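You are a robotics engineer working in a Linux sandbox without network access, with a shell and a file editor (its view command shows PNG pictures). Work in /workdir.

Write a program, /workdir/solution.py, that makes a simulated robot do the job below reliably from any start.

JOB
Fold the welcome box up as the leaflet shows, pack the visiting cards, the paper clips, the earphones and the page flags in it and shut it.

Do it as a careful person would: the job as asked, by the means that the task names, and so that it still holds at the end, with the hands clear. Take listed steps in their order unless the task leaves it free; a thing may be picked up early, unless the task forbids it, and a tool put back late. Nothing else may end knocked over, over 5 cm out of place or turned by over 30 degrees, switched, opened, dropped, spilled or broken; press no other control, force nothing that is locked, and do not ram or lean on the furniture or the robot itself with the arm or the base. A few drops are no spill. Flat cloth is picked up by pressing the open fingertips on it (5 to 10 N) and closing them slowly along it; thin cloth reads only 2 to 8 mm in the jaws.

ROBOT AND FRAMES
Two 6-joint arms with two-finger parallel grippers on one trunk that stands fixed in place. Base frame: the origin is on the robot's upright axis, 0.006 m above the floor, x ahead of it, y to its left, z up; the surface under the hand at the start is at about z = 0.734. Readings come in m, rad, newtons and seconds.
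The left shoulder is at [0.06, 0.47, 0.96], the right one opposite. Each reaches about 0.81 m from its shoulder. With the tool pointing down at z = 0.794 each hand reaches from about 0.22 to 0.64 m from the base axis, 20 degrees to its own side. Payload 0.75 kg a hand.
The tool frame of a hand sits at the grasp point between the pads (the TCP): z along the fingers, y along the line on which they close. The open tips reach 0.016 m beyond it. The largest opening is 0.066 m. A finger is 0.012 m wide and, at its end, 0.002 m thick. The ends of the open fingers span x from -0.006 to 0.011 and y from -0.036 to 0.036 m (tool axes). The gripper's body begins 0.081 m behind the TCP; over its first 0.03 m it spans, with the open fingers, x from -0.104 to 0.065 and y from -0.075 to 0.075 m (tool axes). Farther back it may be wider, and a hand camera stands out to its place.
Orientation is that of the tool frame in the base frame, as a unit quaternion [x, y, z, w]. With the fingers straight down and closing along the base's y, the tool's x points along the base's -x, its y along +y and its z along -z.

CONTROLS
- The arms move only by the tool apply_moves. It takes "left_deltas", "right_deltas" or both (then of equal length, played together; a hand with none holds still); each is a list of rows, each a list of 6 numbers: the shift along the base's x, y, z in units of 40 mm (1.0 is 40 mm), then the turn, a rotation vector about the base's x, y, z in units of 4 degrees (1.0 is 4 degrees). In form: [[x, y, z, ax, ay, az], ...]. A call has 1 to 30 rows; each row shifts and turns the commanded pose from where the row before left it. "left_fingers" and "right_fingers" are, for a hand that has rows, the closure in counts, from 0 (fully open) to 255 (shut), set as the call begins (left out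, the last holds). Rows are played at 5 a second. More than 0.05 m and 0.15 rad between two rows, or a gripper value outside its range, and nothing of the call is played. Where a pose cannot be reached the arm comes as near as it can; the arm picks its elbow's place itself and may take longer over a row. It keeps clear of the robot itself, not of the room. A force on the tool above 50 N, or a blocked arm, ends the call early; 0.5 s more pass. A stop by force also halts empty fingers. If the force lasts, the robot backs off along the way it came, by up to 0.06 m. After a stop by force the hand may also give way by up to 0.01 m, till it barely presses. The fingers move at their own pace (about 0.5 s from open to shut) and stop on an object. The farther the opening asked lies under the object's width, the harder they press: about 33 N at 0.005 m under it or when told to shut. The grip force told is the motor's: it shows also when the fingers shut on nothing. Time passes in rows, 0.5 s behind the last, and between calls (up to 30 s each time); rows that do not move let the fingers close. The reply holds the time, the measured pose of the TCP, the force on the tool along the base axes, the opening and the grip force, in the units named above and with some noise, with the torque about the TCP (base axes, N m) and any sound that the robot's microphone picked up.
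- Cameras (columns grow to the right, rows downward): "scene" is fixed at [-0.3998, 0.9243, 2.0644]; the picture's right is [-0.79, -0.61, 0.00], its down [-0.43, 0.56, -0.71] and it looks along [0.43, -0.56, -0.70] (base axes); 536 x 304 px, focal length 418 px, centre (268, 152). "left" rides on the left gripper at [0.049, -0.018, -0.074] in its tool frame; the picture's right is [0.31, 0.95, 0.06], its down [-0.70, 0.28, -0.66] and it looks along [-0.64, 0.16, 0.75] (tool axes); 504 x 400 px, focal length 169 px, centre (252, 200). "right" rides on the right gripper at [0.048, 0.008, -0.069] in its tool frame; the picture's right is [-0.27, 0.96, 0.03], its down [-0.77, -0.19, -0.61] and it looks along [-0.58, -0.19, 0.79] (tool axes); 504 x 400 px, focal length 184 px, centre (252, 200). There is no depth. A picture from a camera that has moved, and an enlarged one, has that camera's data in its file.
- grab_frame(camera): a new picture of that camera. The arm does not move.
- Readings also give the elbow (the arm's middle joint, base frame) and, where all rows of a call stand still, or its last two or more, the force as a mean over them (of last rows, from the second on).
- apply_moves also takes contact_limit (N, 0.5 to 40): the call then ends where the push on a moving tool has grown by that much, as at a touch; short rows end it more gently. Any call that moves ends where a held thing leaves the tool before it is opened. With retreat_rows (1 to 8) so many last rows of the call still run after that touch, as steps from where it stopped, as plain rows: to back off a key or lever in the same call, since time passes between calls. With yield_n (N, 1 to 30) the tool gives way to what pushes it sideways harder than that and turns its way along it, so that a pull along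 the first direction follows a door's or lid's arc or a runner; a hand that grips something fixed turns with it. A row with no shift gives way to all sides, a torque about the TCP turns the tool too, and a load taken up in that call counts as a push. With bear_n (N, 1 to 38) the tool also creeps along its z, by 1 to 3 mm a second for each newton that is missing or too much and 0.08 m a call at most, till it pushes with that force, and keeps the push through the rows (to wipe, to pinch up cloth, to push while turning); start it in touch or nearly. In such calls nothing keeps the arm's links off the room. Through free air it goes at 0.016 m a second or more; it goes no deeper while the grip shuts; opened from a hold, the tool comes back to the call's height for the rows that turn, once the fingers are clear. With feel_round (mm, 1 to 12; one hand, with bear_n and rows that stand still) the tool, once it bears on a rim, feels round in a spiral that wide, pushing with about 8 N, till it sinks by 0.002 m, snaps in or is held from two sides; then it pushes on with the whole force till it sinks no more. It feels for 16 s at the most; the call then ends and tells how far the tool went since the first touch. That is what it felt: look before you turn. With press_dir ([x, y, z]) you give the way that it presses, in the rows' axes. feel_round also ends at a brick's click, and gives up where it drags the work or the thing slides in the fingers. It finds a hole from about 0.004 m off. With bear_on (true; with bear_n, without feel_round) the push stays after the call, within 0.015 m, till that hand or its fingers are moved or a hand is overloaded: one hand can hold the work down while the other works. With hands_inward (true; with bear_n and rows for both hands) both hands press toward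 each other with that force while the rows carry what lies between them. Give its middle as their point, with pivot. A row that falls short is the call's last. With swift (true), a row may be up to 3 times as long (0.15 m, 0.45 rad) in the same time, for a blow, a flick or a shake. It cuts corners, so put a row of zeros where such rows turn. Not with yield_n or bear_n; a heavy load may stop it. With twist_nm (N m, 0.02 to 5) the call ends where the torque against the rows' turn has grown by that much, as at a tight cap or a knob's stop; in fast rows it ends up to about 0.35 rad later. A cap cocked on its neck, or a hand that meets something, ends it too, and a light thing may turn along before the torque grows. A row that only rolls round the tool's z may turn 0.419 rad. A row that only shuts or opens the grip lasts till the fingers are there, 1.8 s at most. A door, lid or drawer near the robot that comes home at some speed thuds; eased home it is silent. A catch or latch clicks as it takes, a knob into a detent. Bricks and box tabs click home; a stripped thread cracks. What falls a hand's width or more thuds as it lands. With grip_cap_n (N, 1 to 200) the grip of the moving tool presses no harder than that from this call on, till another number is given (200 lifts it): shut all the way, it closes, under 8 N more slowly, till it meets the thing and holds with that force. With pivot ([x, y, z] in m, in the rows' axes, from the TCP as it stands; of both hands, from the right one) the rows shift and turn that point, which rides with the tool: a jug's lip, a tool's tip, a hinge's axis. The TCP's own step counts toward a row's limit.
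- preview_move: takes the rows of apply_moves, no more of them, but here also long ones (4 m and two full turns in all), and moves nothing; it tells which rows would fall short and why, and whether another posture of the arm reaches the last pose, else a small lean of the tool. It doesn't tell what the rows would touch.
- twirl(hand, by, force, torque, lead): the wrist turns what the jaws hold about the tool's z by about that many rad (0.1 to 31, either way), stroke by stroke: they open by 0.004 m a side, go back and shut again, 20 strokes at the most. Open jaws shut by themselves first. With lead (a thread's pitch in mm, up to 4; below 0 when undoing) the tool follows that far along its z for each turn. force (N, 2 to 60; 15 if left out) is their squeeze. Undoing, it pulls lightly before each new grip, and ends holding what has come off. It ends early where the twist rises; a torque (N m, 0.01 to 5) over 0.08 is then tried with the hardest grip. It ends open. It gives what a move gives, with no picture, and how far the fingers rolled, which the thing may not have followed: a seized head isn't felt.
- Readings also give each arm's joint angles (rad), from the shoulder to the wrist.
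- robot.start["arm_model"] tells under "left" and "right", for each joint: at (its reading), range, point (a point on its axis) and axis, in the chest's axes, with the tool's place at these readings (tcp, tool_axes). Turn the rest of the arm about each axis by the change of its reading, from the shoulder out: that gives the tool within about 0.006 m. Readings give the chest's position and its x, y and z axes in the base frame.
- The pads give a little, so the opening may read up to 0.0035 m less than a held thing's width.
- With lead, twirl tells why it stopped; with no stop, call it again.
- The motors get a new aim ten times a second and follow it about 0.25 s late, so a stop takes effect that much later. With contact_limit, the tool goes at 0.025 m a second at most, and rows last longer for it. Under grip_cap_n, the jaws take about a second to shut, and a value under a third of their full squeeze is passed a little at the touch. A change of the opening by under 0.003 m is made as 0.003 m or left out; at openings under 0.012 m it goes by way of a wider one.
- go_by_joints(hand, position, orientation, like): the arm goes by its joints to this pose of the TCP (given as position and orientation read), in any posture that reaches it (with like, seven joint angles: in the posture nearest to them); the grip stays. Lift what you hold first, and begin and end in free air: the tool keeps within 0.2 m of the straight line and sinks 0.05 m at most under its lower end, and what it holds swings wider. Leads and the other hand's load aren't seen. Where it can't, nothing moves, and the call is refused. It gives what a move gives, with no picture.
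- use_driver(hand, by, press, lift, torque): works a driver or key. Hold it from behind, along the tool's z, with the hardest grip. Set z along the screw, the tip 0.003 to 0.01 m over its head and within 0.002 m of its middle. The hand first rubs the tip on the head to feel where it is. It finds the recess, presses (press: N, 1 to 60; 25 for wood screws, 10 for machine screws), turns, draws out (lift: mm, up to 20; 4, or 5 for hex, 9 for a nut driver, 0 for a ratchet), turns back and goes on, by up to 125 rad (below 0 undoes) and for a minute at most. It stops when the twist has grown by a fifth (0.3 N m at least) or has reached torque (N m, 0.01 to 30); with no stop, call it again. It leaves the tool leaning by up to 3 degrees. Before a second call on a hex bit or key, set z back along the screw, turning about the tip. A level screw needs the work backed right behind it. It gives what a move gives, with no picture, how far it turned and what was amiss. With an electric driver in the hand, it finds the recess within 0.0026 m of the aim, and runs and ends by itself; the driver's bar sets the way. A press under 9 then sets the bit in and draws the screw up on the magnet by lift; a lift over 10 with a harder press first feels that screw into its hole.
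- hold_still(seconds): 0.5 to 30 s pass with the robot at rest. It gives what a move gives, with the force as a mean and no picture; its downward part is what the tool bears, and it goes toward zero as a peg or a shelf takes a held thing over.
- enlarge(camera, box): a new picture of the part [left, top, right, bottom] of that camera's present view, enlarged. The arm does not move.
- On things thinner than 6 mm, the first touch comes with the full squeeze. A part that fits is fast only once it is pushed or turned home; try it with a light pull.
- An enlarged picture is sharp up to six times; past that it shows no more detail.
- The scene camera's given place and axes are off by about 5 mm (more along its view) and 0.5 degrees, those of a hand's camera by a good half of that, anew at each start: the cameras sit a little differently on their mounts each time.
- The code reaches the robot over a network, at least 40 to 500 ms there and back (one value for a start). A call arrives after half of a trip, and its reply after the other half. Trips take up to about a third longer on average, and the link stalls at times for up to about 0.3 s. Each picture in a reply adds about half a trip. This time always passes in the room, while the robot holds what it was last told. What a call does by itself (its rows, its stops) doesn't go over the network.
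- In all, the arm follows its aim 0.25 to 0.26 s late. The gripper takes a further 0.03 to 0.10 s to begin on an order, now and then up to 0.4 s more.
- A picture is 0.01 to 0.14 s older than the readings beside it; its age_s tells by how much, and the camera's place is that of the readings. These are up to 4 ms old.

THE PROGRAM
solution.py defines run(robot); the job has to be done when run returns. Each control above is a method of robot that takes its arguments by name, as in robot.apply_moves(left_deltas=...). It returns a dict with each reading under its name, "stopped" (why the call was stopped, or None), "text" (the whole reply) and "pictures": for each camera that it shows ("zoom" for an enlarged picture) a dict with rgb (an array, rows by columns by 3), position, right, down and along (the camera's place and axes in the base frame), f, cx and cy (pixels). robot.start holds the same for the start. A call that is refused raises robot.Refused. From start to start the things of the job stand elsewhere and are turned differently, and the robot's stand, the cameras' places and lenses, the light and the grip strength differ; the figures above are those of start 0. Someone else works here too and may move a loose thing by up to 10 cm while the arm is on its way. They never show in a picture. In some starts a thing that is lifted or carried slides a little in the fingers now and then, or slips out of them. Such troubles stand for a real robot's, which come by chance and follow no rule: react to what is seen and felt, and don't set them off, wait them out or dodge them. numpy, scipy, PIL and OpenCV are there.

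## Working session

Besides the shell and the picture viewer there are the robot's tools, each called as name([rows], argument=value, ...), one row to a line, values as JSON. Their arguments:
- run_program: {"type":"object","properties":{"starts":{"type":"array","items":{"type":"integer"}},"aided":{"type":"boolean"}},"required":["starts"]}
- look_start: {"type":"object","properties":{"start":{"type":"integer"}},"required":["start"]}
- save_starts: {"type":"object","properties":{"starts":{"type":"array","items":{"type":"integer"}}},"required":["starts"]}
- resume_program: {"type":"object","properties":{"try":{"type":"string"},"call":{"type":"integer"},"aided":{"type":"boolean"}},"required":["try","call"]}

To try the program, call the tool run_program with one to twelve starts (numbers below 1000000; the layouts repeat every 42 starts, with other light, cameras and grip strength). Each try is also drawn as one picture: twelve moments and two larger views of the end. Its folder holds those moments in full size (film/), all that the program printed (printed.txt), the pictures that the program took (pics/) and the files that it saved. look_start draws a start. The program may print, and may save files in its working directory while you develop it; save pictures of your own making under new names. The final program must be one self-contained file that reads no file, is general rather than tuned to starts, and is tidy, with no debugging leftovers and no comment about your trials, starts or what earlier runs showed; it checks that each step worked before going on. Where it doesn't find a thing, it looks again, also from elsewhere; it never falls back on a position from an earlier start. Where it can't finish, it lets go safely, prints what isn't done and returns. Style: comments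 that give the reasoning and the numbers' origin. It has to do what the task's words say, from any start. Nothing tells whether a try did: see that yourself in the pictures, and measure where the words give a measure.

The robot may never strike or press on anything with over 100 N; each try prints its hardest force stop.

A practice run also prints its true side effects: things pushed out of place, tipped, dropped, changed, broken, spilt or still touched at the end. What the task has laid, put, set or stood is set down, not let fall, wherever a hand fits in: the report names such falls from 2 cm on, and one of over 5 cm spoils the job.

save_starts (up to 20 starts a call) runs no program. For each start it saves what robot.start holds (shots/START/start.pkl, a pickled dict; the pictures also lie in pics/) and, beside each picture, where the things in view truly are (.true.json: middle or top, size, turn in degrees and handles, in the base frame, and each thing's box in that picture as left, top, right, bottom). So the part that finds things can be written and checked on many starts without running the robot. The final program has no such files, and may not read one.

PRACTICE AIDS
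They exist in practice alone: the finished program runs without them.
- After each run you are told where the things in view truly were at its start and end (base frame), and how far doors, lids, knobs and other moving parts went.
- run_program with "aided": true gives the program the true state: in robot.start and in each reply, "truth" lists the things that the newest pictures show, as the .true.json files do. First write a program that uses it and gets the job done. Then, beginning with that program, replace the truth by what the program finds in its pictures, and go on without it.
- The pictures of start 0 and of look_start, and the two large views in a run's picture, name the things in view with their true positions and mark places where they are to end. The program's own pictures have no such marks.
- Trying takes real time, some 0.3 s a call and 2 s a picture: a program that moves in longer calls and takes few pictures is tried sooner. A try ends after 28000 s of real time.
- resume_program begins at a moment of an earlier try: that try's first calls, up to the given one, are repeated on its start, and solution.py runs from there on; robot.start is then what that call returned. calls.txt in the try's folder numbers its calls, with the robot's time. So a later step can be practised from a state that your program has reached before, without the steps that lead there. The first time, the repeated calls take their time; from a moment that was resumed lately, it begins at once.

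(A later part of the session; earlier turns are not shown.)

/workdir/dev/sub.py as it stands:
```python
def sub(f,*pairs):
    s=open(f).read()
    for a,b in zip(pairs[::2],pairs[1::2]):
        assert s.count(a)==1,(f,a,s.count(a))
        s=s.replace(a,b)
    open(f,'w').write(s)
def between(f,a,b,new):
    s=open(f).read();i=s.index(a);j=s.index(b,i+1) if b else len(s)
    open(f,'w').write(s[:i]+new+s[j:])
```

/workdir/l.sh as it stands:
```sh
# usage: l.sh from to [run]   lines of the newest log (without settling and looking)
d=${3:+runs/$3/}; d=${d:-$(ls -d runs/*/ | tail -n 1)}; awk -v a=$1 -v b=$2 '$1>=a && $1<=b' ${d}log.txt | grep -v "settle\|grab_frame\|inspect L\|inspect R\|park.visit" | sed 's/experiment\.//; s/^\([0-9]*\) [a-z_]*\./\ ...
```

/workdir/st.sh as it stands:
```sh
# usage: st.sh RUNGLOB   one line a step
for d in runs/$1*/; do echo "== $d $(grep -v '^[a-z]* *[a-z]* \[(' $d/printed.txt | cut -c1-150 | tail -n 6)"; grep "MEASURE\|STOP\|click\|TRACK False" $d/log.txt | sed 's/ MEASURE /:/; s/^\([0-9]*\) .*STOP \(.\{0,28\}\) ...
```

run_program(starts=[1,4,6,7,8,10,16], aided=true)

```text
start 1: the program ran to its end; ended at 906 s after 420 calls; force stops 0; side effects: none; picture: runs/072_start1/film.png
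truly, at the start (base frame, m): welcome box middle [0.441, -0.162, 0.751], turned 1.0 degrees; visiting cards middle [0.315, 0.353, 0.76], turned -79.0 degrees; welcome box inside top [0.441, -0.16, 0.752], turned 1.0 degrees; paper clips middle [0.443, 0.285, 0.759], turned 178.0 degrees; earphones middle [0.325, -0.422, 0.76], turned -61.0 degrees; page flags middle [0.612, -0.426, 0.758], turned -3.0 degrees; welcome box front wall middle [0.443, -0.268, 0.751], turned to -0.0 degrees (shut 90.0, open 0.0); welcome box wall top middle [0.444, -0.296, 0.751], turned to -0.0 degrees (shut 90.0, open 0.0); welcome box inner wall middle [0.444, -0.324, 0.751], turned to 0.0 degrees (shut 90.0, open 0.0); welcome box left front ear middle [0.332, -0.272, 0.751], turned to -0.0 degrees (shut 90.0, open 0.0); welcome box left side middle [0.33, -0.164, 0.751], turned to 0.0 degrees (shut 90.0, open 0.0); welcome box right front ear middle [0.554, -0.267, 0.751], turned to -0.0 degrees (shut 90.0, open 0.0); welcome box right side middle [0.552, -0.16, 0.751], turned to 0.0 degrees (shut 90.0, open 0.0); welcome box back wall middle [0.438, -0.056, 0.751], turned to -0.0 degrees (shut 90.0, open 0.0); welcome box left back ear middle [0.327, -0.059, 0.751], turned to 0.0 degrees (shut 90.0, open 0.0); welcome box left lid wing middle [0.335, 0.046, 0.751], turned to 0.0 degrees (shut 90.0, open 0.0)
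truly, at the end (base frame, m): welcome box middle [0.363, -0.056, 0.751], turned -12.0 degrees; visiting cards middle [0.484, 0.41, 0.76], turned 0.0 degrees; welcome box inside top [0.364, -0.055, 0.752], turned -12.0 degrees; paper clips middle [0.365, 0.39, 0.759], turned 179.0 degrees; earphones middle [0.325, -0.422, 0.76], turned -61.0 degrees; page flags middle [0.612, -0.426, 0.758], turned -3.0 degrees; fuse carrier middle [0.393, 0.483, 0.77], turned -84.0 degrees; fuse block middle [0.393, 0.483, 0.759], turned -84.0 degrees; fuse module middle [0.43, 0.574, 0.767], turned -114.0 degrees; welcome box lid flap middle [0.425, 0.241, 0.751], turned to -0.0 degrees (shut 90.0, open 0.0); welcome box inner wall middle [0.339, -0.173, 0.818], turned to 1.0 degrees (shut 90.0, open 0.0); welcome box wall top middle [0.34, -0.168, 0.792], turned to 26.8 degrees (shut 90.0, open 0.0); welcome box right front ear middle [0.413, -0.152, 0.784], turned to 78.4 degrees (shut 90.0, open 0.0); end block middle [0.317, 0.63, 0.764], turned -46.0 degrees; mains module middle [0.588, 0.555, 0.767], turned -79.0 degrees; welcome box front wall middle [0.343, -0.152, 0.77], turned to 50.1 degrees (shut 90.0, open 0.0)
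truly, parts that move: welcome box front wall turns from 90 (shut) to 0 (open) degrees: -0 at the start, -0 to 92.8 on the way, 50.1 at the end; welcome box wall top turns from 90 (shut) to 0 (open) degrees: -0 at the start, -0 to 52.7 on the way, 26.8 at the end; welcome box inner wall turns from 90 (shut) to 0 (open) degrees: 0 at the start, -1.1 to 13.3 on the way, 1 at the end; welcome box left front ear turns from 90 (shut) to 0 (open) degrees: -0 at the start, -12 to 128.5 on the way, 77.1 at the end; welcome box left side turns from 90 (shut) to 0 (open) degrees: 0 at the start, 0 to 130.2 on the way, 77.5 at the end; welcome box right front ear turns from 90 (shut) to 0 (open) degrees: -0 at the start, -6.9 to 132.3 on the way, 78.4 at the end; welcome box right side turns from 90 (shut) to 0 (open) degrees: 0 at the start, 0 to 131.6 on the way, 69.6 at the end; welcome box back wall turns from 90 (shut) to 0 (open) degrees: -0 at the start, -0.1 to 5.8 on the way, -0 at the end
Trouble: the inner wall has jammed
Trouble: the fingers have missed the back ears
Trouble: the fingers have missed the back ears
Not done: lock its tabs; fold the back wall up; fold the lid's wings and flap; stand the lid up; pack the four things; shut the lid

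start 4: the program ran to its end; ended at 767 s after 408 calls; force stops 1, the hardest at 50 N; side effects: none; picture: runs/072_start4/film.png
truly, at the start (base frame, m): welcome box middle [0.453, -0.041, 0.744], turned 26.0 degrees; visiting cards middle [0.399, 0.454, 0.753], turned -116.0 degrees; welcome box inside top [0.452, -0.039, 0.746], turned 26.0 degrees; paper clips middle [0.368, -0.39, 0.753], turned 179.0 degrees; earphones middle [0.419, 0.292, 0.754], turned 122.0 degrees; page flags middle [0.619, -0.403, 0.752], turned 95.0 degrees; welcome box left front ear middle [0.399, -0.186, 0.744], turned to -0.0 degrees (shut 90.0, open 0.0); welcome box wall top middle [0.511, -0.162, 0.744], turned to -0.0 degrees (shut 90.0, open 0.0); welcome box inner wall middle [0.523, -0.187, 0.744], turned to 0.0 degrees (shut 90.0, open 0.0); welcome box front wall middle [0.499, -0.137, 0.744], turned to -0.0 degrees (shut 90.0, open 0.0); welcome box left side middle [0.353, -0.089, 0.744], turned to 0.0 degrees (shut 90.0, open 0.0); welcome box lid middle [0.363, 0.146, 0.744], turned to 0.0 degrees (shut 90.0, open 0.0); welcome box left lid wing middle [0.271, 0.105, 0.744], turned to 0.0 degrees (shut 90.0, open 0.0); welcome box lid flap middle [0.321, 0.233, 0.744], turned to 0.0 degrees (shut 90.0, open 0.0); welcome box back wall middle [0.407, 0.055, 0.744], turned to -0.0 degrees (shut 90.0, open 0.0); welcome box left back ear middle [0.307, 0.006, 0.744], turned to 0.0 degrees (shut 90.0, open 0.0)
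truly, at the end (base frame, m): welcome box middle [0.356, -0.015, 0.744], turned 24.0 degrees; visiting cards middle [0.399, 0.454, 0.753], turned -116.0 degrees; welcome box inside top [0.355, -0.014, 0.746], turned 24.0 degrees; paper clips middle [0.368, -0.39, 0.753], turned 179.0 degrees; earphones middle [0.492, 0.397, 0.754], turned -179.0 degrees; page flags middle [0.619, -0.403, 0.752], turned 95.0 degrees; fuse carrier middle [0.315, 0.573, 0.764], turned -89.0 degrees; fuse module middle [0.44, 0.586, 0.761], turned -120.0 degrees; fuse block middle [0.315, 0.573, 0.753], turned -89.0 degrees; mains module middle [0.525, 0.551, 0.761], turned -60.0 degrees; welcome box right lid wing middle [0.364, 0.218, 0.744], turned to 0.0 degrees (shut 90.0, open 0.0); welcome box lid flap middle [0.234, 0.263, 0.744], turned to 0.0 degrees (shut 90.0, open 0.0); welcome box inner wall middle [0.42, -0.163, 0.745], turned to 0.0 degrees (shut 90.0, open 0.0); end block middle [0.323, 0.65, 0.758], turned -100.0 degrees; welcome box left front ear middle [0.3, -0.157, 0.758], turned to -0.1 degrees (shut 90.0, open 0.0); welcome box wall top middle [0.409, -0.138, 0.745], turned to 0.1 degrees (shut 90.0, open 0.0)
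truly, parts that move: welcome box left front ear turns from 90 (shut) to 0 (open) degrees: -0 at the start, -0.1 to -0 on the way, -0.1 at the end; welcome box wall top turns from 90 (shut) to 0 (open) degrees: -0 at the start, -0 to 0.1 on the way, 0.1 at the end; welcome box inner wall turns from 90 (shut) to 0 (open) degrees: 0 at the start, 0 to 0 on the way, 0 at the end; welcome box front wall turns from 90 (shut) to 0 (open) degrees: -0 at the start, -0 to 0.3 on the way, 0.3 at the end; welcome box left side turns from 90 (shut) to 0 (open) degrees: 0 at the start, 0 to 34.7 on the way, 32.5 at the end; welcome box lid turns from 90 (shut) to 0 (open) degrees: 0 at the start, -0.1 to 0 on the way, 0 at the end; welcome box left lid wing turns from 90 (shut) to 0 (open) degrees: 0 at the start, 0 to 0 on the way, 0 at the end; welcome box lid flap turns from 90 (shut) to 0 (open) degrees: 0 at the start, 0 to 0 on the way, 0 at the end
Trouble: stopped in row 6 (left hand): the arm was blocked (hand on something outside); the commanded pose is now the measured one
Trouble: stopped in row 7 (right hand): the force on the tool passed its limit at 50 N (the readings are from after the stop) (hand on the other arm); the commanded pose is now the measured one
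Trouble: stopped in row 6 (left hand): the arm was blocked (hand on something outside); the commanded pose is now the measured one
Not done: fold the sides up; fold the ears in; fold the front wall up; lock its tabs; fold the back wall up; fold the lid's wings and flap; stand the lid up; pack the four things; shut the lid

start 6: the program ran to its end; ended at 1709 s after 724 calls; force stops 0; side effects: none; picture: runs/072_start6/film.png
truly, at the start (base frame, m): welcome box middle [0.393, -0.099, 0.743], turned -5.0 degrees; visiting cards middle [0.325, 0.301, 0.752], turned -170.0 degrees; welcome box inside top [0.393, -0.098, 0.745], turned -5.0 degrees; paper clips middle [0.669, -0.398, 0.752], turned -170.0 degrees; earphones middle [0.429, -0.395, 0.752], turned 99.0 degrees; page flags middle [0.604, 0.328, 0.751], turned 63.0 degrees; welcome box left lid wing middle [0.312, 0.119, 0.743], turned to 0.0 degrees (shut 90.0, open 0.0); welcome box lid middle [0.412, 0.107, 0.743], turned to 0.0 degrees (shut 90.0, open 0.0); welcome box left back ear middle [0.292, 0.016, 0.743], turned to 0.0 degrees (shut 90.0, open 0.0); welcome box lid flap middle [0.421, 0.203, 0.743], turned to 0.0 degrees (shut 90.0, open 0.0); welcome box wall top middle [0.381, -0.233, 0.743], turned to -0.0 degrees (shut 90.0, open 0.0); welcome box inner wall middle [0.378, -0.26, 0.743], turned to 0.0 degrees (shut 90.0, open 0.0); welcome box back wall middle [0.403, 0.006, 0.743], turned to -0.0 degrees (shut 90.0, open 0.0); welcome box front wall middle [0.384, -0.205, 0.743], turned to -0.0 degrees (shut 90.0, open 0.0); welcome box left front ear middle [0.273, -0.196, 0.743], turned to -0.0 degrees (shut 90.0, open 0.0); welcome box right front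 ear middle [0.494, -0.216, 0.743], turned to -0.0 degrees (shut 90.0, open 0.0)
truly, at the end (base frame, m): earphones middle [0.429, -0.395, 0.752], turned 99.0 degrees; page flags middle [0.454, 0.029, 0.754], turned 90.0 degrees; fuse module middle [0.414, 0.488, 0.76], turned -106.0 degrees; fuse block middle [0.331, 0.468, 0.752], turned -57.0 degrees; end block middle [0.304, 0.564, 0.757], turned -124.0 degrees; mains module middle [0.602, 0.557, 0.76], turned -118.0 degrees; welcome box wall top middle [0.403, -0.087, 0.793], turned to 88.1 degrees (shut 90.0, open 0.0); welcome box front wall middle [0.403, -0.09, 0.768], turned to 89.4 degrees (shut 90.0, open 0.0); welcome box lid flap middle [0.403, -0.079, 0.777], turned to 88.5 degrees (shut 90.0, open 0.0); mains module middle [0.537, 0.672, 0.76], turned -54.0 degrees; welcome box back wall middle [0.401, 0.074, 0.768], turned to 87.3 degrees (shut 90.0, open 0.0); welcome box lid middle [0.402, -0.001, 0.795], turned to 90.8 degrees (shut 90.0, open 0.0); welcome box left side middle [0.316, -0.01, 0.768], turned to 89.4 degrees (shut 90.0, open 0.0)
truly, parts that move: welcome box left lid wing turns from 90 (shut) to 0 (open) degrees: 0 at the start, 0 to 155.4 on the way, 93 at the end; welcome box lid turns from 90 (shut) to 0 (open) degrees: 0 at the start, -1.1 to 91.7 on the way, 90.8 at the end; welcome box left back ear turns from 90 (shut) to 0 (open) degrees: 0 at the start, 0 to 149.1 on the way, 89.6 at the end; welcome box lid flap turns from 90 (shut) to 0 (open) degrees: 0 at the start, 0 to 122.3 on the way, 88.5 at the end; welcome box wall top turns from 90 (shut) to 0 (open) degrees: -0 at the start, -0 to 93.9 on the way, 88.1 at the end; welcome box inner wall turns from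 90 (shut) to 0 (open) degrees: 0 at the start, -0.2 to 113.3 on the way, 91 at the end; welcome box back wall turns from 90 (shut) to 0 (open) degrees: -0 at the start, -0.9 to 90.6 on the way, 87.3 at the end; welcome box front wall turns from 90 (shut) to 0 (open) degrees: -0 at the start, -0 to 93.7 on the way, 89.4 at the end
The box is folded, packed and shut.

start 7: the program ran to its end; ended at 1866 s after 839 calls; force stops 0; side effects: none; picture: runs/072_start7/film.png
truly, at the start (base frame, m): welcome box middle [0.474, 0.095, 0.751], turned -175.0 degrees; visiting cards middle [0.387, -0.341, 0.76], turned -167.0 degrees; welcome box inside top [0.474, 0.093, 0.753], turned -175.0 degrees; paper clips middle [0.568, 0.302, 0.76], turned 32.0 degrees; earphones middle [0.388, 0.358, 0.761], turned 145.0 degrees; page flags middle [0.478, -0.402, 0.759], turned -24.0 degrees; welcome box inner wall middle [0.459, 0.255, 0.751], turned to 0.0 degrees (shut 90.0, open 0.0); welcome box wall top middle [0.462, 0.228, 0.751], turned to -0.0 degrees (shut 90.0, open 0.0); welcome box front wall middle [0.464, 0.2, 0.751], turned to -0.0 degrees (shut 90.0, open 0.0); welcome box right front ear middle [0.354, 0.191, 0.751], turned to -0.0 degrees (shut 90.0, open 0.0); welcome box left front ear middle [0.575, 0.212, 0.751], turned to -0.0 degrees (shut 90.0, open 0.0); welcome box right side middle [0.364, 0.084, 0.751], turned to 0.0 degrees (shut 90.0, open 0.0); welcome box left side middle [0.585, 0.105, 0.751], turned to 0.0 degrees (shut 90.0, open 0.0); welcome box right back ear middle [0.374, -0.021, 0.751], turned to 0.0 degrees (shut 90.0, open 0.0); welcome box right lid wing middle [0.394, -0.125, 0.751], turned to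 0.0 degrees (shut 90.0, open 0.0); welcome box back wall middle [0.484, -0.011, 0.751], turned to -0.0 degrees (shut 90.0, open 0.0)
truly, at the end (base frame, m): welcome box inside top [0.41, -0.003, 0.753], turned 179.0 degrees; fuse module middle [0.417, 0.571, 0.768], turned -80.0 degrees; fuse carrier middle [0.302, 0.561, 0.771], turned -75.0 degrees; fuse block middle [0.302, 0.561, 0.76], turned -75.0 degrees; mains module middle [0.552, 0.58, 0.768], turned -106.0 degrees; end block middle [0.341, 0.667, 0.765], turned -107.0 degrees; welcome box wall top middle [0.411, 0.077, 0.8], turned to 88.7 degrees (shut 90.0, open 0.0); welcome box front wall middle [0.411, 0.081, 0.776], turned to 89.4 degrees (shut 90.0, open 0.0); welcome box back wall middle [0.409, -0.083, 0.776], turned to 90.3 degrees (shut 90.0, open 0.0); welcome box inner wall middle [0.411, 0.074, 0.776], turned to 90.5 degrees (shut 90.0, open 0.0); welcome box lid flap middle [0.411, 0.07, 0.774], turned to 88.3 degrees (shut 90.0, open 0.0); mains module middle [0.482, 0.716, 0.768], turned -86.0 degrees; welcome box lid middle [0.41, -0.006, 0.797], turned to 92.0 degrees (shut 90.0, open 0.0)
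truly, parts that move: welcome box inner wall turns from 90 (shut) to 0 (open) degrees: 0 at the start, -0.4 to 112.4 on the way, 90.5 at the end; welcome box wall top turns from 90 (shut) to 0 (open) degrees: -0 at the start, -0 to 97.6 on the way, 88.7 at the end; welcome box front wall turns from 90 (shut) to 0 (open) degrees: -0 at the start, -0 to 93.1 on the way, 89.4 at the end; welcome box right front ear turns from 90 (shut) to 0 (open) degrees: -0 at the start, -23.1 to 131.8 on the way, 89.6 at the end; welcome box left front ear turns from 90 (shut) to 0 (open) degrees: -0 at the start, -8.7 to 131.1 on the way, 89.6 at the end; welcome box right side turns from 90 (shut) to 0 (open) degrees: 0 at the start, 0 to 132.1 on the way, 89.4 at the end; welcome box left side turns from 90 (shut) to 0 (open) degrees: 0 at the start, 0 to 131.5 on the way, 89.4 at the end; welcome box right back ear turns from 90 (shut) to 0 (open) degrees: 0 at the start, 0 to 148.5 on the way, 89.8 at the end
The box is folded, packed and shut.

start 8: the program ran to its end; ended at 1201 s after 619 calls; force stops 0; side effects: gift buds broken; gift flags broken; picture: runs/072_start8/film.png
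truly, at the start (base frame, m): welcome box middle [0.403, -0.08, 0.749], turned 18.0 degrees; visiting cards middle [0.416, -0.452, 0.757], turned -62.0 degrees; welcome box inside top [0.402, -0.079, 0.75], turned 18.0 degrees; paper clips middle [0.377, -0.318, 0.757], turned -153.0 degrees; earphones middle [0.458, 0.332, 0.758], turned 159.0 degrees; page flags middle [0.348, 0.329, 0.756], turned -108.0 degrees; welcome box lid middle [0.338, 0.117, 0.749], turned to 0.0 degrees (shut 90.0, open 0.0); welcome box back wall middle [0.37, 0.021, 0.749], turned to -0.0 degrees (shut 90.0, open 0.0); welcome box left lid wing middle [0.241, 0.088, 0.749], turned to 0.0 degrees (shut 90.0, open 0.0); welcome box right lid wing middle [0.433, 0.151, 0.749], turned to 0.0 degrees (shut 90.0, open 0.0); welcome box lid flap middle [0.308, 0.208, 0.749], turned to 0.0 degrees (shut 90.0, open 0.0); welcome box left back ear middle [0.264, -0.014, 0.749], turned to 0.0 degrees (shut 90.0, open 0.0); welcome box right back ear middle [0.475, 0.055, 0.749], turned to 0.0 degrees (shut 90.0, open 0.0); welcome box left front ear middle [0.331, -0.217, 0.749], turned to -0.0 degrees (shut 90.0, open 0.0); welcome box left side middle [0.297, -0.115, 0.749], turned to 0.0 degrees (shut 90.0, open 0.0); welcome box right side middle [0.508, -0.046, 0.749], turned to 0.0 degrees (shut 90.0, open 0.0)
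truly, at the end (base frame, m): welcome box middle [0.403, -0.08, 0.749], turned 18.0 degrees; visiting cards middle [0.416, -0.452, 0.757], turned -62.0 degrees; welcome box inside top [0.402, -0.079, 0.75], turned 18.0 degrees; paper clips middle [0.377, -0.318, 0.757], turned -153.0 degrees; earphones middle [0.439, 0.297, 0.758], turned 141.0 degrees; page flags middle [0.458, 0.43, 0.756], turned -90.0 degrees; fuse block middle [0.378, 0.492, 0.757], turned -38.0 degrees; fuse module middle [0.47, 0.566, 0.765], turned -116.0 degrees; welcome box inner wall middle [0.453, -0.234, 0.749], turned to 0.0 degrees (shut 90.0, open 0.0); welcome box left front ear middle [0.331, -0.217, 0.749], turned to -0.0 degrees (shut 90.0, open 0.0); welcome box wall top middle [0.444, -0.208, 0.749], turned to -0.0 degrees (shut 90.0, open 0.0); end block middle [0.368, 0.621, 0.762], turned -116.0 degrees; welcome box lid flap middle [0.308, 0.208, 0.749], turned to 0.0 degrees (shut 90.0, open 0.0); welcome box front wall middle [0.436, -0.181, 0.749], turned to -0.0 degrees (shut 90.0, open 0.0); mains module middle [0.582, 0.568, 0.765], turned -89.0 degrees; welcome box right lid wing middle [0.433, 0.151, 0.749], turned to 0.0 degrees (shut 90.0, open 0.0)
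truly, parts that move: welcome box lid turns from 90 (shut) to 0 (open) degrees: 0 at the start, 0 to 0 on the way, 0 at the end; welcome box back wall turns from 90 (shut) to 0 (open) degrees: -0 at the start, -0 to -0 on the way, -0 at the end; welcome box left lid wing turns from 90 (shut) to 0 (open) degrees: 0 at the start, 0 to 0 on the way, 0 at the end; welcome box right lid wing turns from 90 (shut) to 0 (open) degrees: 0 at the start, 0 to 0 on the way, 0 at the end; welcome box lid flap turns from 90 (shut) to 0 (open) degrees: 0 at the start, 0 to 0 on the way, 0 at the end; welcome box left back ear turns from 90 (shut) to 0 (open) degrees: 0 at the start, 0 to 0 on the way, 0 at the end; welcome box right back ear turns from 90 (shut) to 0 (open) degrees: 0 at the start, 0 to 0 on the way, 0 at the end; welcome box left front ear turns from 90 (shut) to 0 (open) degrees: -0 at the start, -0 to -0 on the way, -0 at the end
Trouble: the earphones could not be picked up
Trouble: the earphones could not be picked up
Trouble: the earphones could not be picked up
Not done: make room for it; slide it to the work place; fold the sides up; fold the ears in; fold the front wall up; lock its tabs; fold the back wall up; fold the lid's wings and flap; stand the lid up; pack the four things; shut the lid

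start 10: the program ran to its end; ended at 3982 s after 1471 calls; force stops 0; side effects: none; picture: runs/072_start10/film.png
truly, at the start (base frame, m): welcome box middle [0.447, -0.081, 0.745], turned 37.0 degrees; visiting cards middle [0.458, 0.356, 0.753], turned 111.0 degrees; welcome box inside top [0.446, -0.079, 0.746], turned 37.0 degrees; paper clips middle [0.653, -0.375, 0.753], turned -37.0 degrees; earphones middle [0.607, 0.329, 0.754], turned 79.0 degrees; page flags middle [0.602, -0.258, 0.752], turned -120.0 degrees; welcome box left front ear middle [0.423, -0.233, 0.745], turned to -0.0 degrees (shut 90.0, open 0.0); welcome box left side middle [0.358, -0.148, 0.745], turned to 0.0 degrees (shut 90.0, open 0.0); welcome box lid flap middle [0.265, 0.162, 0.745], turned to 0.0 degrees (shut 90.0, open 0.0); welcome box lid middle [0.323, 0.085, 0.745], turned to -0.0 degrees (shut 90.0, open 0.0); welcome box right lid wing middle [0.401, 0.148, 0.745], turned to 0.0 degrees (shut 90.0, open 0.0); welcome box front wall middle [0.511, -0.166, 0.745], turned to -0.0 degrees (shut 90.0, open 0.0); welcome box left back ear middle [0.295, -0.063, 0.745], turned to 0.0 degrees (shut 90.0, open 0.0); welcome box wall top middle [0.528, -0.188, 0.745], turned to -0.0 degrees (shut 90.0, open 0.0); welcome box inner wall middle [0.544, -0.21, 0.745], turned to -0.0 degrees (shut 90.0, open 0.0); welcome box left lid wing middle [0.24, 0.027, 0.745], turned to 0.0 degrees (shut 90.0, open 0.0)
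truly, at the end (base frame, m): welcome box middle [0.438, -0.033, 0.745], turned 2.0 degrees; visiting cards middle [0.468, 0.014, 0.756], turned -178.0 degrees; welcome box inside top [0.438, -0.032, 0.746], turned 2.0 degrees; paper clips middle [0.481, -0.057, 0.756], turned 2.0 degrees; earphones middle [0.413, -0.051, 0.757], turned 180.0 degrees; fuse block middle [0.319, 0.535, 0.753], turned -89.0 degrees; welcome box wall top middle [0.441, -0.112, 0.794], turned to 87.2 degrees (shut 90.0, open 0.0); end block middle [0.327, 0.657, 0.76], turned -67.0 degrees; fuse module middle [0.446, 0.665, 0.761], turned -33.0 degrees; welcome box front wall middle [0.441, -0.115, 0.77], turned to 89.4 degrees (shut 90.0, open 0.0); welcome box lid middle [0.435, 0.059, 0.856], turned to 55.8 degrees (shut 90.0, open 0.0); welcome box inner wall middle [0.441, -0.108, 0.77], turned to 92.0 degrees (shut 90.0, open 0.0); mains module middle [0.626, 0.581, 0.761], turned -144.0 degrees; welcome box left lid wing middle [0.354, 0.037, 0.854], turned to 91.6 degrees (shut 90.0, open 0.0); welcome box back wall middle [0.435, 0.064, 0.764], turned to 50.0 degrees (shut 90.0, open 0.0); welcome box left side middle [0.351, -0.036, 0.77], turned to 89.4 degrees (shut 90.0, open 0.0)
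truly, parts that move: welcome box left front ear turns from 90 (shut) to 0 (open) degrees: -0 at the start, -13.9 to 130 on the way, 89.6 at the end; welcome box left side turns from 90 (shut) to 0 (open) degrees: 0 at the start, 0 to 130.6 on the way, 89.4 at the end; welcome box lid flap turns from 90 (shut) to 0 (open) degrees: 0 at the start, -47.2 to 120.4 on the way, -1.5 at the end; welcome box lid turns from 90 (shut) to 0 (open) degrees: -0 at the start, -0.9 to 93.4 on the way, 55.8 at the end; welcome box right lid wing turns from 90 (shut) to 0 (open) degrees: 0 at the start, 0 to 159.1 on the way, 87.8 at the end; welcome box front wall turns from 90 (shut) to 0 (open) degrees: -0 at the start, -0.1 to 93.3 on the way, 89.4 at the end; welcome box left back ear turns from 90 (shut) to 0 (open) degrees: 0 at the start, 0 to 144.6 on the way, 89.4 at the end; welcome box wall top turns from 90 (shut) to 0 (open) degrees: -0 at the start, -0 to 94.9 on the way, 87.2 at the end
Trouble: the lid would not stay shut
Trouble: the lid would not stay shut
Trouble: the lid would not stay shut
Not done: shut the lid

start 16: the program ran to its end; ended at 1694 s after 726 calls; force stops 0; side effects: none; picture: runs/072_start16/film.png
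truly, at the start (base frame, m): welcome box middle [0.366, -0.017, 0.749], turned -2.0 degrees; visiting cards middle [0.567, 0.383, 0.758], turned -18.0 degrees; welcome box inside top [0.366, -0.015, 0.751], turned -2.0 degrees; paper clips middle [0.58, -0.365, 0.757], turned 79.0 degrees; earphones middle [0.421, -0.372, 0.759], turned 132.0 degrees; page flags middle [0.61, 0.256, 0.756], turned 101.0 degrees; welcome box back wall middle [0.371, 0.089, 0.749], turned to -0.0 degrees (shut 90.0, open 0.0); welcome box left back ear middle [0.26, 0.093, 0.749], turned to 0.0 degrees (shut 90.0, open 0.0); welcome box lid middle [0.375, 0.19, 0.749], turned to 0.0 degrees (shut 90.0, open 0.0); welcome box left lid wing middle [0.274, 0.197, 0.749], turned to 0.0 degrees (shut 90.0, open 0.0); welcome box left side middle [0.255, -0.013, 0.749], turned to 0.0 degrees (shut 90.0, open 0.0); welcome box right back ear middle [0.482, 0.084, 0.749], turned to 0.0 degrees (shut 90.0, open 0.0); welcome box right lid wing middle [0.476, 0.189, 0.749], turned to 0.0 degrees (shut 90.0, open 0.0); welcome box lid flap middle [0.379, 0.286, 0.749], turned to 0.0 degrees (shut 90.0, open 0.0); welcome box inner wall middle [0.36, -0.179, 0.749], turned to 0.0 degrees (shut 90.0, open 0.0); welcome box wall top middle [0.361, -0.151, 0.749], turned to -0.0 degrees (shut 90.0, open 0.0)
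truly, at the end (base frame, m): welcome box middle [0.4, -0.007, 0.749], turned -5.0 degrees; visiting cards middle [0.383, 0.026, 0.761], turned -5.0 degrees; page flags middle [0.451, 0.024, 0.759], turned 90.0 degrees; fuse module middle [0.5, 0.489, 0.766], turned -39.0 degrees; fuse block middle [0.403, 0.545, 0.758], turned -79.0 degrees; mains module middle [0.598, 0.483, 0.766], turned -121.0 degrees; end block middle [0.44, 0.622, 0.763], turned -36.0 degrees; welcome box wall top middle [0.393, -0.085, 0.798], turned to 90.5 degrees (shut 90.0, open 0.0); welcome box front wall middle [0.392, -0.088, 0.774], turned to 89.4 degrees (shut 90.0, open 0.0); mains module middle [0.609, 0.608, 0.766], turned -119.0 degrees; welcome box inner wall middle [0.393, -0.081, 0.774], turned to 88.7 degrees (shut 90.0, open 0.0); welcome box lid flap middle [0.393, -0.077, 0.778], turned to 87.1 degrees (shut 90.0, open 0.0); welcome box back wall middle [0.407, 0.076, 0.774], turned to 87.4 degrees (shut 90.0, open 0.0); welcome box left back ear middle [0.348, 0.077, 0.774], turned to 89.4 degrees (shut 90.0, open 0.0); welcome box right back ear middle [0.465, 0.066, 0.774], turned to 89.5 degrees (shut 90.0, open 0.0); welcome box lid middle [0.4, 0.001, 0.798], turned to 92.5 degrees (shut 90.0, open 0.0)
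truly, parts that move: welcome box back wall turns from 90 (shut) to 0 (open) degrees: -0 at the start, -0.8 to 90.6 on the way, 87.4 at the end; welcome box left back ear turns from 90 (shut) to 0 (open) degrees: 0 at the start, 0 to 149.4 on the way, 89.4 at the end; welcome box lid turns from 90 (shut) to 0 (open) degrees: 0 at the start, -2.7 to 92.5 on the way, 92.5 at the end; welcome box left lid wing turns from 90 (shut) to 0 (open) degrees: 0 at the start, 0 to 158.9 on the way, 95.1 at the end; welcome box left side turns from 90 (shut) to 0 (open) degrees: 0 at the start, 0 to 130.6 on the way, 89.6 at the end; welcome box right back ear turns from 90 (shut) to 0 (open) degrees: 0 at the start, 0 to 150.3 on the way, 89.5 at the end; welcome box right lid wing turns from 90 (shut) to 0 (open) degrees: 0 at the start, 0 to 161.7 on the way, 88.2 at the end; welcome box lid flap turns from 90 (shut) to 0 (open) degrees: 0 at the start, 0 to 123.5 on the way, 87.1 at the end
The box is folded, packed and shut.
```

```bash
cd /workdir; sh st.sh 072
```

```text
== runs/072_start1/ Trouble: the inner wall has jammed
Trouble: the fingers have missed the back ears
Trouble: the fingers have missed the back ears
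Not done: lock its tabs; fold the back wall up; fold the lid's wings and flap; stand the lid up; pack the four things; shut the lid
174:LS=7/12 188:LS=41/40 209:RS=23/23 233:LS=74/77 249:RS=80/78 260:LS=72/74 260:LB=76/77 271:RS=74/75 271:RB=78/77 294:LS=74/74 294:LF=76/76 306:RS=74/74 306:RF=80/79 322:WT=12/12 339:FW=53/53 
== runs/072_start10/ Trouble: the lid would not stay shut
Trouble: the lid would not stay shut
Trouble: the lid would not stay shut
Not done: shut the lid
176:LS=1/15 191:LS=41/38 207:RS=30/29 232:LS=74/78 247:RS=80/79 258:LS=74/74 258:LB=76/76 272:RS=74/75 272:RB=78/78 293:LS=74/74 293:LF=76/77 304:RS=76/76 304:RF=78/79 318:WT=12/12 334:FW=55/53 357:STOP(stopped in row 3 (right hand) 360:STOP(stopped in row 2 (right hand) 393:click click 416:LB=74/76 416:RB=78/78 427:RB=88/91 438:LB=84/86 472:BW=42/91 LID=7/5 518:RW=-3/0 538:RW=-2/0 557:RW=38/35 572:RW=94/95 587:LW=15/11 600:LW=102/94 614:FL=20/14 629:FL=68/71 669:BW=38/89 LID=7/5 683:BW=38/39 LID=5/5 840:LID=65/64 847:LID=77/76 859:LID=65/64 866:LID=77/76 878:LID=87/73 890:LID=65/64 898:LID=75/74 911:BW=13/50 LID=-3/44 932:LID=70/68 939:LID=89/76 955:BW=19/48 LID=-12/45 977:LID=71/69 985:LID=76/75 997:LID=67/65 1004:LID=77/79 1017:LID=76/74 1029:LID=63/62 1038:LID=80/80 1054:BW=8/49 LID=88/49 1084:LID=67/70 1092:LID=81/79 1108:BW=12/50 LID=-6/55 1129:LID=71/72 1136:LID=74/76 1150:LID=64/70 1159:LID=81/79 1175:BW=12/50 LID=-1/56 1195:LID=69/72 1203:LID=77/78 1215:LID=62/68 1224:LID=83/82 1240:BW=10/50 LID=2/56 1272:LID=71/74 1279:LID=75/77 1293:LID=71/74 1303:LID=75/76 1315:LID=89/76 1327:LID=66/72 1334:LID=79/78 1350:BW=15/50 LID=-12/56 1373:LID=65/69 1380:LID=81/80 1396:BW=7/50 LID=-2/56 1416:LID=70/72 1423:LID=75/76 1436:LID=66/71 1443:LID=81/80 1459:BW=14/50 LID=-11/56 
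== runs/072_start16/ The box is folded, packed and shut.
101:LS=12/11 116:RS=28/28 139:LS=76/78 154:RS=80/79 165:LS=72/74 165:LB=78/77 178:RS=76/76 178:RB=78/78 201:LS=74/74 201:LF=76/78 212:RS=74/75 212:RF=78/78 226:WT=16/14 242:FW=53/54 264:STOP(stopped in row 3 (right hand) 266:STOP(stopped in row 2 (right hand) 291:click click 315:LB=76/77 315:RB=76/78 325:RB=88/90 335:LB=88/89 367:BW=40/90 LID=2/-0 408:RW=26/28 420:RW=100/97 434:LW=8/12 448:LW=40/38 462:LW=97/95 476:FL=11/14 488:FL=68/73 525:BW=44/90 LID=-0/0 539:BW=42/41 LID=2/0 622:STOP(stopped in row 6 (right hand) 700:LID=64/62 707:LID=83/79 720:BW=84/87 LID=93/92 
== runs/072_start4/ Trouble: stopped in row 6 (left hand): the arm was blocked (hand on something outside); the commanded pose is now the measured one
Trouble: stopped in row 7 (right hand): the force on the tool passed its limit at 50 N (the readings are from after the stop) (hand on the other arm);
Trouble: stopped in row 6 (left hand): the arm was blocked (hand on something outside); the commanded pose is now the measured one
Not done: fold the sides up; fold the ears in; fold the front wall up; lock its tabs; fold the back wall up; fold the lid's wings and flap; stand the 
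139:LS=7/9 154:LS=36/35 171:RS=0/0 189:RS=0/0 204:RS=0/0 213:STOP(stopped in row 6 (left hand)) 271:RS=0/0 290:RS=0/0 300:STOP(stopped in row 7 (right hand) 357:RS=0/0 374:RS=0/0 388:RS=1/0 396:STOP(stopped in row 6 (left hand)) 
== runs/072_start6/ The box is folded, packed and shut.
138:LS=18/16 155:RS=26/26 178:LS=80/77 193:RS=74/78 207:LS=74/73 207:LB=78/78 220:RS=72/74 220:RB=78/78 244:LS=74/74 244:LF=76/78 256:RS=74/75 256:RF=76/78 271:WT=13/13 289:FW=55/54 312:STOP(stopped in row 3 (right hand) 315:STOP(stopped in row 2 (right hand) 317:STOP(stopped in row 3 (right hand) 335:click click 358:LB=76/78 358:RB=78/78 369:RB=90/90 380:LB=88/89 413:BW=39/90 LID=3/-0 456:RW=28/32 470:RW=96/97 484:LW=12/14 499:LW=86/93 513:FL=19/14 525:FL=72/72 564:BW=38/91 LID=4/0 578:BW=38/41 LID=3/0 698:LID=66/64 706:LID=78/77 718:BW=87/90 LID=88/91 
== runs/072_start7/ The box is folded, packed and shut.
191:RS=15/13 206:LS=27/28 229:RS=80/78 245:LS=76/78 256:RS=76/75 256:RB=76/78 270:LS=72/74 270:LB=78/78 292:RS=74/75 292:RF=80/78 304:LS=74/74 304:LF=80/78 318:WT=14/13 336:FW=54/53 359:STOP(stopped in row 3 (left hand)) 362:STOP(stopped in row 2 (left hand)) 367:STOP(stopped in row 3 (left hand)) 396:click click 417:RB=76/78 417:LB=78/78 428:LB=86/89 438:RB=86/89 470:BW=39/90 LID=3/-0 515:LW=39/37 529:LW=94/96 545:RW=-5/12 561:RW=40/36 574:RW=102/94 589:FL=21/16 602:FL=72/72 644:BW=37/91 LID=5/0 658:BW=33/41 LID=9/0 814:LID=62/60 821:LID=79/78 833:BW=89/90 LID=89/92 
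== runs/072_start8/ Trouble: the earphones could not be picked up
Trouble: the earphones could not be picked up
Trouble: the earphones could not be picked up
Not done: make room for it; slide it to the work place; fold the sides up; fold the ears in; fold the front wall up; lock its tabs; fold the back wall
```

```bash
cd /workdir
grep -v "settle\|grab_frame\|visit\|survey" runs/072_start8/log.txt | sed 's/^\([0-9]*\) [a-z_]*\./\1 /; s/  */ /g' | cut -c1-110 | head -n 62
```

```text
62 take L 73,407,159.0 e-2,1,-3 F-2,1,-2 w66.1 
64 take L 75,405,100.6 e0,0,-1 F-1,1,-2 w66.1 
65 PACK flags 2/20 0.87 err -0,-0,1 size -1,0
65 PACK flags 1/4 0.89 err -1,-0,0 size -1,0
66 grasp L 76,407,40.0 e0,1,0 F-1,0,-3 w66.1 
69 grasp L 76,406,11.0 e0,0,-1 F-1,1,-2 
70 grasp L 75,406,10.2 e0,0,-2 F-2,1,-5 w51.1 crack
71 grasp L 76,405,88.1 e0,-1,-4 F0,-1,4 w66.1 
72 take L 74,406,149.8 e-1,0,-2 F1,-1,4 
73 take L 76,405,158.7 e0,-1,-3 F1,0,4 w66.1 
75 take L 76,405,99.8 e0,-1,-2 F-1,1,-2 w66.1 
76 PACK flags 2/20 0.87 err -1,-1,0 size -1,-8
76 PACK flags 1/4 0.89 err -1,-1,0 size -1,-8
77 grasp L 75,405,38.3 e0,-1,-2 F-1,1,-2 w66.1 
80 grasp L 75,405,12.1 e0,-1,0 F-1,1,-2 
81 grasp L 74,404,11.2 e-1,-2,-1 F-1,1,-2 w0.0 
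82 grasp L 77,402,92.4 e1,-4,0 F1,0,4 w65.8 
83 take L 75,402,152.1 e0,-3,0 F0,1,4 
84 take L 75,402,161.3 e0,-3,-1 F-1,0,4 w65.8 
86 take L 76,403,103.2 e0,-3,1 F-1,1,-3 w65.8 
87 PACK flags 2/20 0.00 err -8,-71,-5 size -4,2
87 PACK flags 1/4 0.00 err -1,-61,-13 size 2,-6
87 PACK flags 1/130 0.83 err -0,1,1 size -1,-9
87 PACK flags 1/130 0.84 err 0,1,-0 size -1,-10
88 take L 76,402,162.9 e1,-4,1 F0,-1,3 
89 take L 125,469,162.2 e0,-4,0 F-5,4,-0 w65.8 
91 take L 126,470,103.0 e1,-4,1 F-1,0,-3 w65.8 
92 PACK flags 2/20 0.87 err 0,0,-0 size -1,-8
92 PACK flags 1/4 0.89 err 0,0,1 size -0,-8
93 grasp L 122,470,40.7 e-2,-2,1 F-1,0,-2 w65.8 
98 grasp L 126,472,13.2 e1,-1,1 F-1,0,-2 
99 grasp L 125,472,12.2 e0,-1,0 F-1,0,-5 w47.3 
100 carry L 125,470,54.4 e1,-2,0 F0,0,4 
101 carry L 218,468,55.5 e4,1,2 F6,-2,-1 
102 carry L 218,468,55.5 e4,1,2 F5,-2,-0 
106 carry L 214,468,12.5 e-1,1,3 F0,1,-7 
107 carry L 213,467,12.5 e-1,1,3 F2,-1,-1 w54.9 
108 carry L 215,467,36.3 e0,0,1 F0,0,4 
109 carry L 215,466,54.0 e1,-1,0 F1,0,4 
110 carry L 215,466,122.6 e1,-1,3 F0,0,3 
126 take L 179,373,162.6 e-1,-2,1 F4,-4,0 w66.1 
128 take L 179,373,102.2 e-1,-2,0 F0,1,-2 w66.1 
129 PACK hones 2/20 0.89 err -1,1,-0 size 0,-0
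129 PACK hones 1/4 0.86 err -1,0,0 size 1,-0
130 grasp L 181,377,42.0 e0,1,2 F0,0,-2 w66.1 
133 grasp L 181,376,11.9 e0,1,-0 F-2,1,-2 
134 grasp L 181,376,10.9 e0,1,-1 F-1,0,-4 w40.6 crack
135 grasp L 182,375,90.1 e1,0,-2 F1,0,4 w66.1 
136 take L 182,375,149.9 e1,0,-2 F1,0,3 
137 take L 182,375,160.8 e1,-1,-1 F1,0,3 w66.1 
139 take L 180,376,100.5 e-1,1,-2 F0,1,-2 w66.1 
140 PACK hones 2/20 0.71 err -1,0,-2 size -4,-1
140 PACK hones 1/4 0.71 err -1,1,-2 size -4,-0
141 grasp L 182,375,39.5 e1,0,-1 F-2,1,-3 w59.8 
146 grasp L 182,376,12.2 e1,1,0 F-2,1,-2 
147 grasp L 182,377,11.6 e1,2,-0 F0,0,-2 w36.7 
148 grasp L 182,377,93.0 e0,2,1 F1,-1,4 w66.1 
149 take L 182,376,153.1 e1,1,1 F-1,1,4 
150 take L 182,376,161.2 e0,1,-1 F1,0,4 w66.1 
152 take L 182,375,101.4 e1,0,-1 F0,1,-2 w66.1 
153 PACK hones 2/20 0.54 err -1,0,-7 size -4,-0
153 PACK hones 1/4 0.58 err -1,-0,-6 size -4,-1
```

```bash
cd /workdir && sh l.sh 339 372 072_start1 | cut -c1-150
```

```text
339 TRACK True err -4,1,0.2 at 395,12,4 t756
339 MEASURE FW=53/53
340 lock_front_wall R 39,-196,112.2 e1,-1,2 F-6,-3,3 w0.0 box4,-1,0 
341 pin_ears L 0,83,109.2 e0,-1,-1 F0,1,-2 w65.5 
342 pin_ears L 1,84,65.9 e1,0,-0 F5,-3,-4 
344 pin_ears L 1,84,48.7 e1,0,1 f0,-2,-8 F4,-4,-11 LS75 FW52 box4,-2,0 
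345 pin_ears L 2,83,46.1 e2,1,-1 f0,-2,-15 F3,-5,-18 w57.2 LS79 RS77 LF79 LB75 RB75 box5,-4,0 
346 pin_ears L 3,82,44.0 e3,2,-0 f0,-2,-15 F4,-6,-17 w51.8 LS83 RS80 LF81 RF80 LB74 RB74 FW51 box6,-6,0 
347 pin_ears L 1,83,36.1 e1,4,-6 f0,-2,-15 F1,-4,-13 w47.2 LS90 RS89 LF87 RF87 LB59 RB57 FW50 BW4 box4,-20,0 tilt4 
348 pin_ears L 2,80,33.8 e2,1,-0 f0,-2,-15 F3,-5,-20 w41.4 LS91 RS91 LF88 RF88 RB53 BW2 box1,-23,-2 tilt2 
349 pin_ears L 3,79,32.7 e3,1,1 f0,-2,-15 F3,-6,-20 w37.4 LS92 RS92 RB54 BW1 box1,-24,-2 tilt1 
350 press L 3,79,32.4 e0,0,-0 f0,-2,-27 F-1,0,-30 LB58 RB53 
351 roll_inner_wall R 39,-185,57.7 e1,0,3 F0,1,-2 IW1 
352 push_wall_upright R 37,-140,61.7 e-1,2,2 f0,2,0 F6,5,-2 w15.8 LF89 RF89 FW54 
353 push_wall_upright R 37,-128,69.0 e-1,2,2 f0,2,0 F-1,-1,-2 w32.8 FW65 
354 push_wall_upright R 37,-113,73.3 e-1,2,1 f0,2,0 F6,2,-4 w49.7 FW77 
355 push_wall_upright R 38,-94,76.3 e0,1,0 f0,2,0 F6,5,-4 w49.7 LF90 RF90 FW90 WT28 
356 push_wall_upright R 50,-103,36.0 e12,-17,-3 f0,3,0 F7,14,-4 WT34 IW3 box8,-20,-1 tilt1 
357 insist R 51,-102,36.6 e13,-16,-2 f0,6,0 F7,15,-4 WT33 BW2 box9,-20,-1 tilt2 
358 insist R 52,-102,36.9 e14,-16,-2 f0,9,0 F3,17,-2 box9,-19,-1 tilt2 
359 insist R 51,-101,37.4 e13,-15,-2 f0,12,0 F3,18,-2 RS91 RB54 WT32 box10,-19,-1 tilt2 
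360 insist R 51,-100,38.0 e13,-14,-1 f0,13,0 F0,17,-2 LS91 LB59 RB55 
361 roll_inner_wall R 50,-67,78.3 e12,-12,-1 f0,4,-2 F-1,8,1 w54.4 LS92 WT48 IW7 box10,-18,0 tilt2 
362 insist R 50,-67,78.2 e12,-12,-1 f0,7,-3 F-3,9,2 
363 insist R 50,-67,78.1 e12,-12,-1 f0,10,-4 F-6,10,1 
364 insist R 50,-67,77.9 e12,-12,-1 f0,10,-4 F-1,13,0 RS92 
365 release_wall R 48,-64,78.5 e10,-9,-1 F1,5,2 w65.9 WT47 
366 release_wall R 40,-55,179.0 e2,0,-0 F0,1,4 LS91 RS90 LF88 RF88 FW53 WT27 IW1 BW3 box10,-19,0 tilt3 
367 stand_clear R 41,-54,181.6 e1,1,3 F2,1,3 w65.9 
368 stand_clear R 41,-54,181.6 e1,1,3 F3,2,2 
370 stand_clear L 5,83,32.5 e-3,-1,0 F-2,2,-1 w49.0 LS86 RS87 LF84 RF85 LB52 RB44 FW51 BW6 box2,-30,-2 tilt6 
371 stand_clear L 7,83,129.8 e-1,0,-0 F0,0,4 LS78 RS78 LF78 RF79 LB62 RB62 box3,-29,-2 
```

```bash
cd /workdir && for r in 072_start6 072_start7 072_start10 072_start16 068_start0 068_start2; do echo $r; grep "pin_ears" runs/$r/log.txt | grep " f0" | sed 's/^\([0-9]*\) [a-z_.]* /\1 /; s/ f0,-2,-[0-9]*//; s/ [LR]F[0-9]*//g; s/ FW[0-9]*//' | cut -c1-110 | sed -n '2p;3p;4p;7p'; done
```

```text
072_start6
295 L 1,81,46.6 e1,-1,-0 F3,-5,-19 w57.8 LS79 RS77 LB83 RB82 
296 L 1,80,44.3 e1,-1,-0 F4,-5,-18 w51.3 LS82 RS80 LB84 
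297 L 1,79,41.9 e1,0,-0 F4,-5,-19 w44.9 LS86 RS84 RB83 
300 L 2,78,37.4 e0,1,-1 F1,-1,-30 LS92 RS90 LB86 RB84 
072_start7
342 R 1,81,46.4 e1,-1,0 F5,-5,-19 w57.9 LS76 RS78 LB82 RB83 
343 R 1,81,44.1 e1,0,-0 F4,-5,-19 w52.2 LS80 RS82 
344 R 1,80,41.8 e1,1,-0 F3,-5,-19 w46.2 LS83 RS85 LB83 RB84 
347 R 1,75,35.9 e0,-1,-1 F0,0,-31 LS90 RB89 
072_start10
341 L 0,82,46.0 e0,0,-0 F5,-5,-19 w57.3 LS78 RS77 LB79 RB80 
342 L 0,82,44.0 e0,1,-0 F5,-5,-19 w51.9 LS82 RS80 
343 L 0,81,41.0 e0,2,-1 F5,-5,-19 w44.5 LS86 RS85 LB80 
346 L 0,76,36.0 e0,0,-2 F0,-1,-30 LS92 RS91 RB85 box8,-3,0 
072_start16
248 L 1,81,46.9 e1,-1,-0 F4,-6,-18 w58.4 LS78 RS77 LB83 RB82 
249 L 1,80,45.1 e1,0,0 F3,-6,-19 w52.4 LS81 RS80 LB84 RB83 
250 L 1,79,42.3 e1,-1,-1 F4,-6,-19 w45.6 LS85 RS84 LB85 RB84 
253 L 1,75,38.0 e0,0,-1 F3,-2,-32 LS90 RS89 
068_start0
391 L 1,81,46.9 e1,-1,0 F6,-7,-21 w58.3 LS78 RS75 LB82 RB81 
392 L 0,81,44.8 e0,0,-0 F4,-6,-20 w52.3 LS81 RS78 
393 L 1,80,42.5 e1,0,-0 F5,-6,-22 w45.1 LS84 RS82 LB84 RB82 
396 L 1,78,38.6 e1,1,-1 F1,-2,-33 LS90 RS87 RB84 
068_start2
298 R 1,82,46.5 e1,0,-0 F4,-6,-19 w58.5 LS75 RS78 LB80 RB79 
299 R 1,81,44.7 e1,0,0 F4,-6,-20 w52.6 LS78 RS81 LB81 RB81 
300 R 1,81,42.1 e1,2,-1 F4,-6,-19 w45.6 LS81 RS84 LB80 RB80 WT19 
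303 R 1,80,38.7 e0,1,-1 F2,-3,-32 LS86 RS89 LB80 
```

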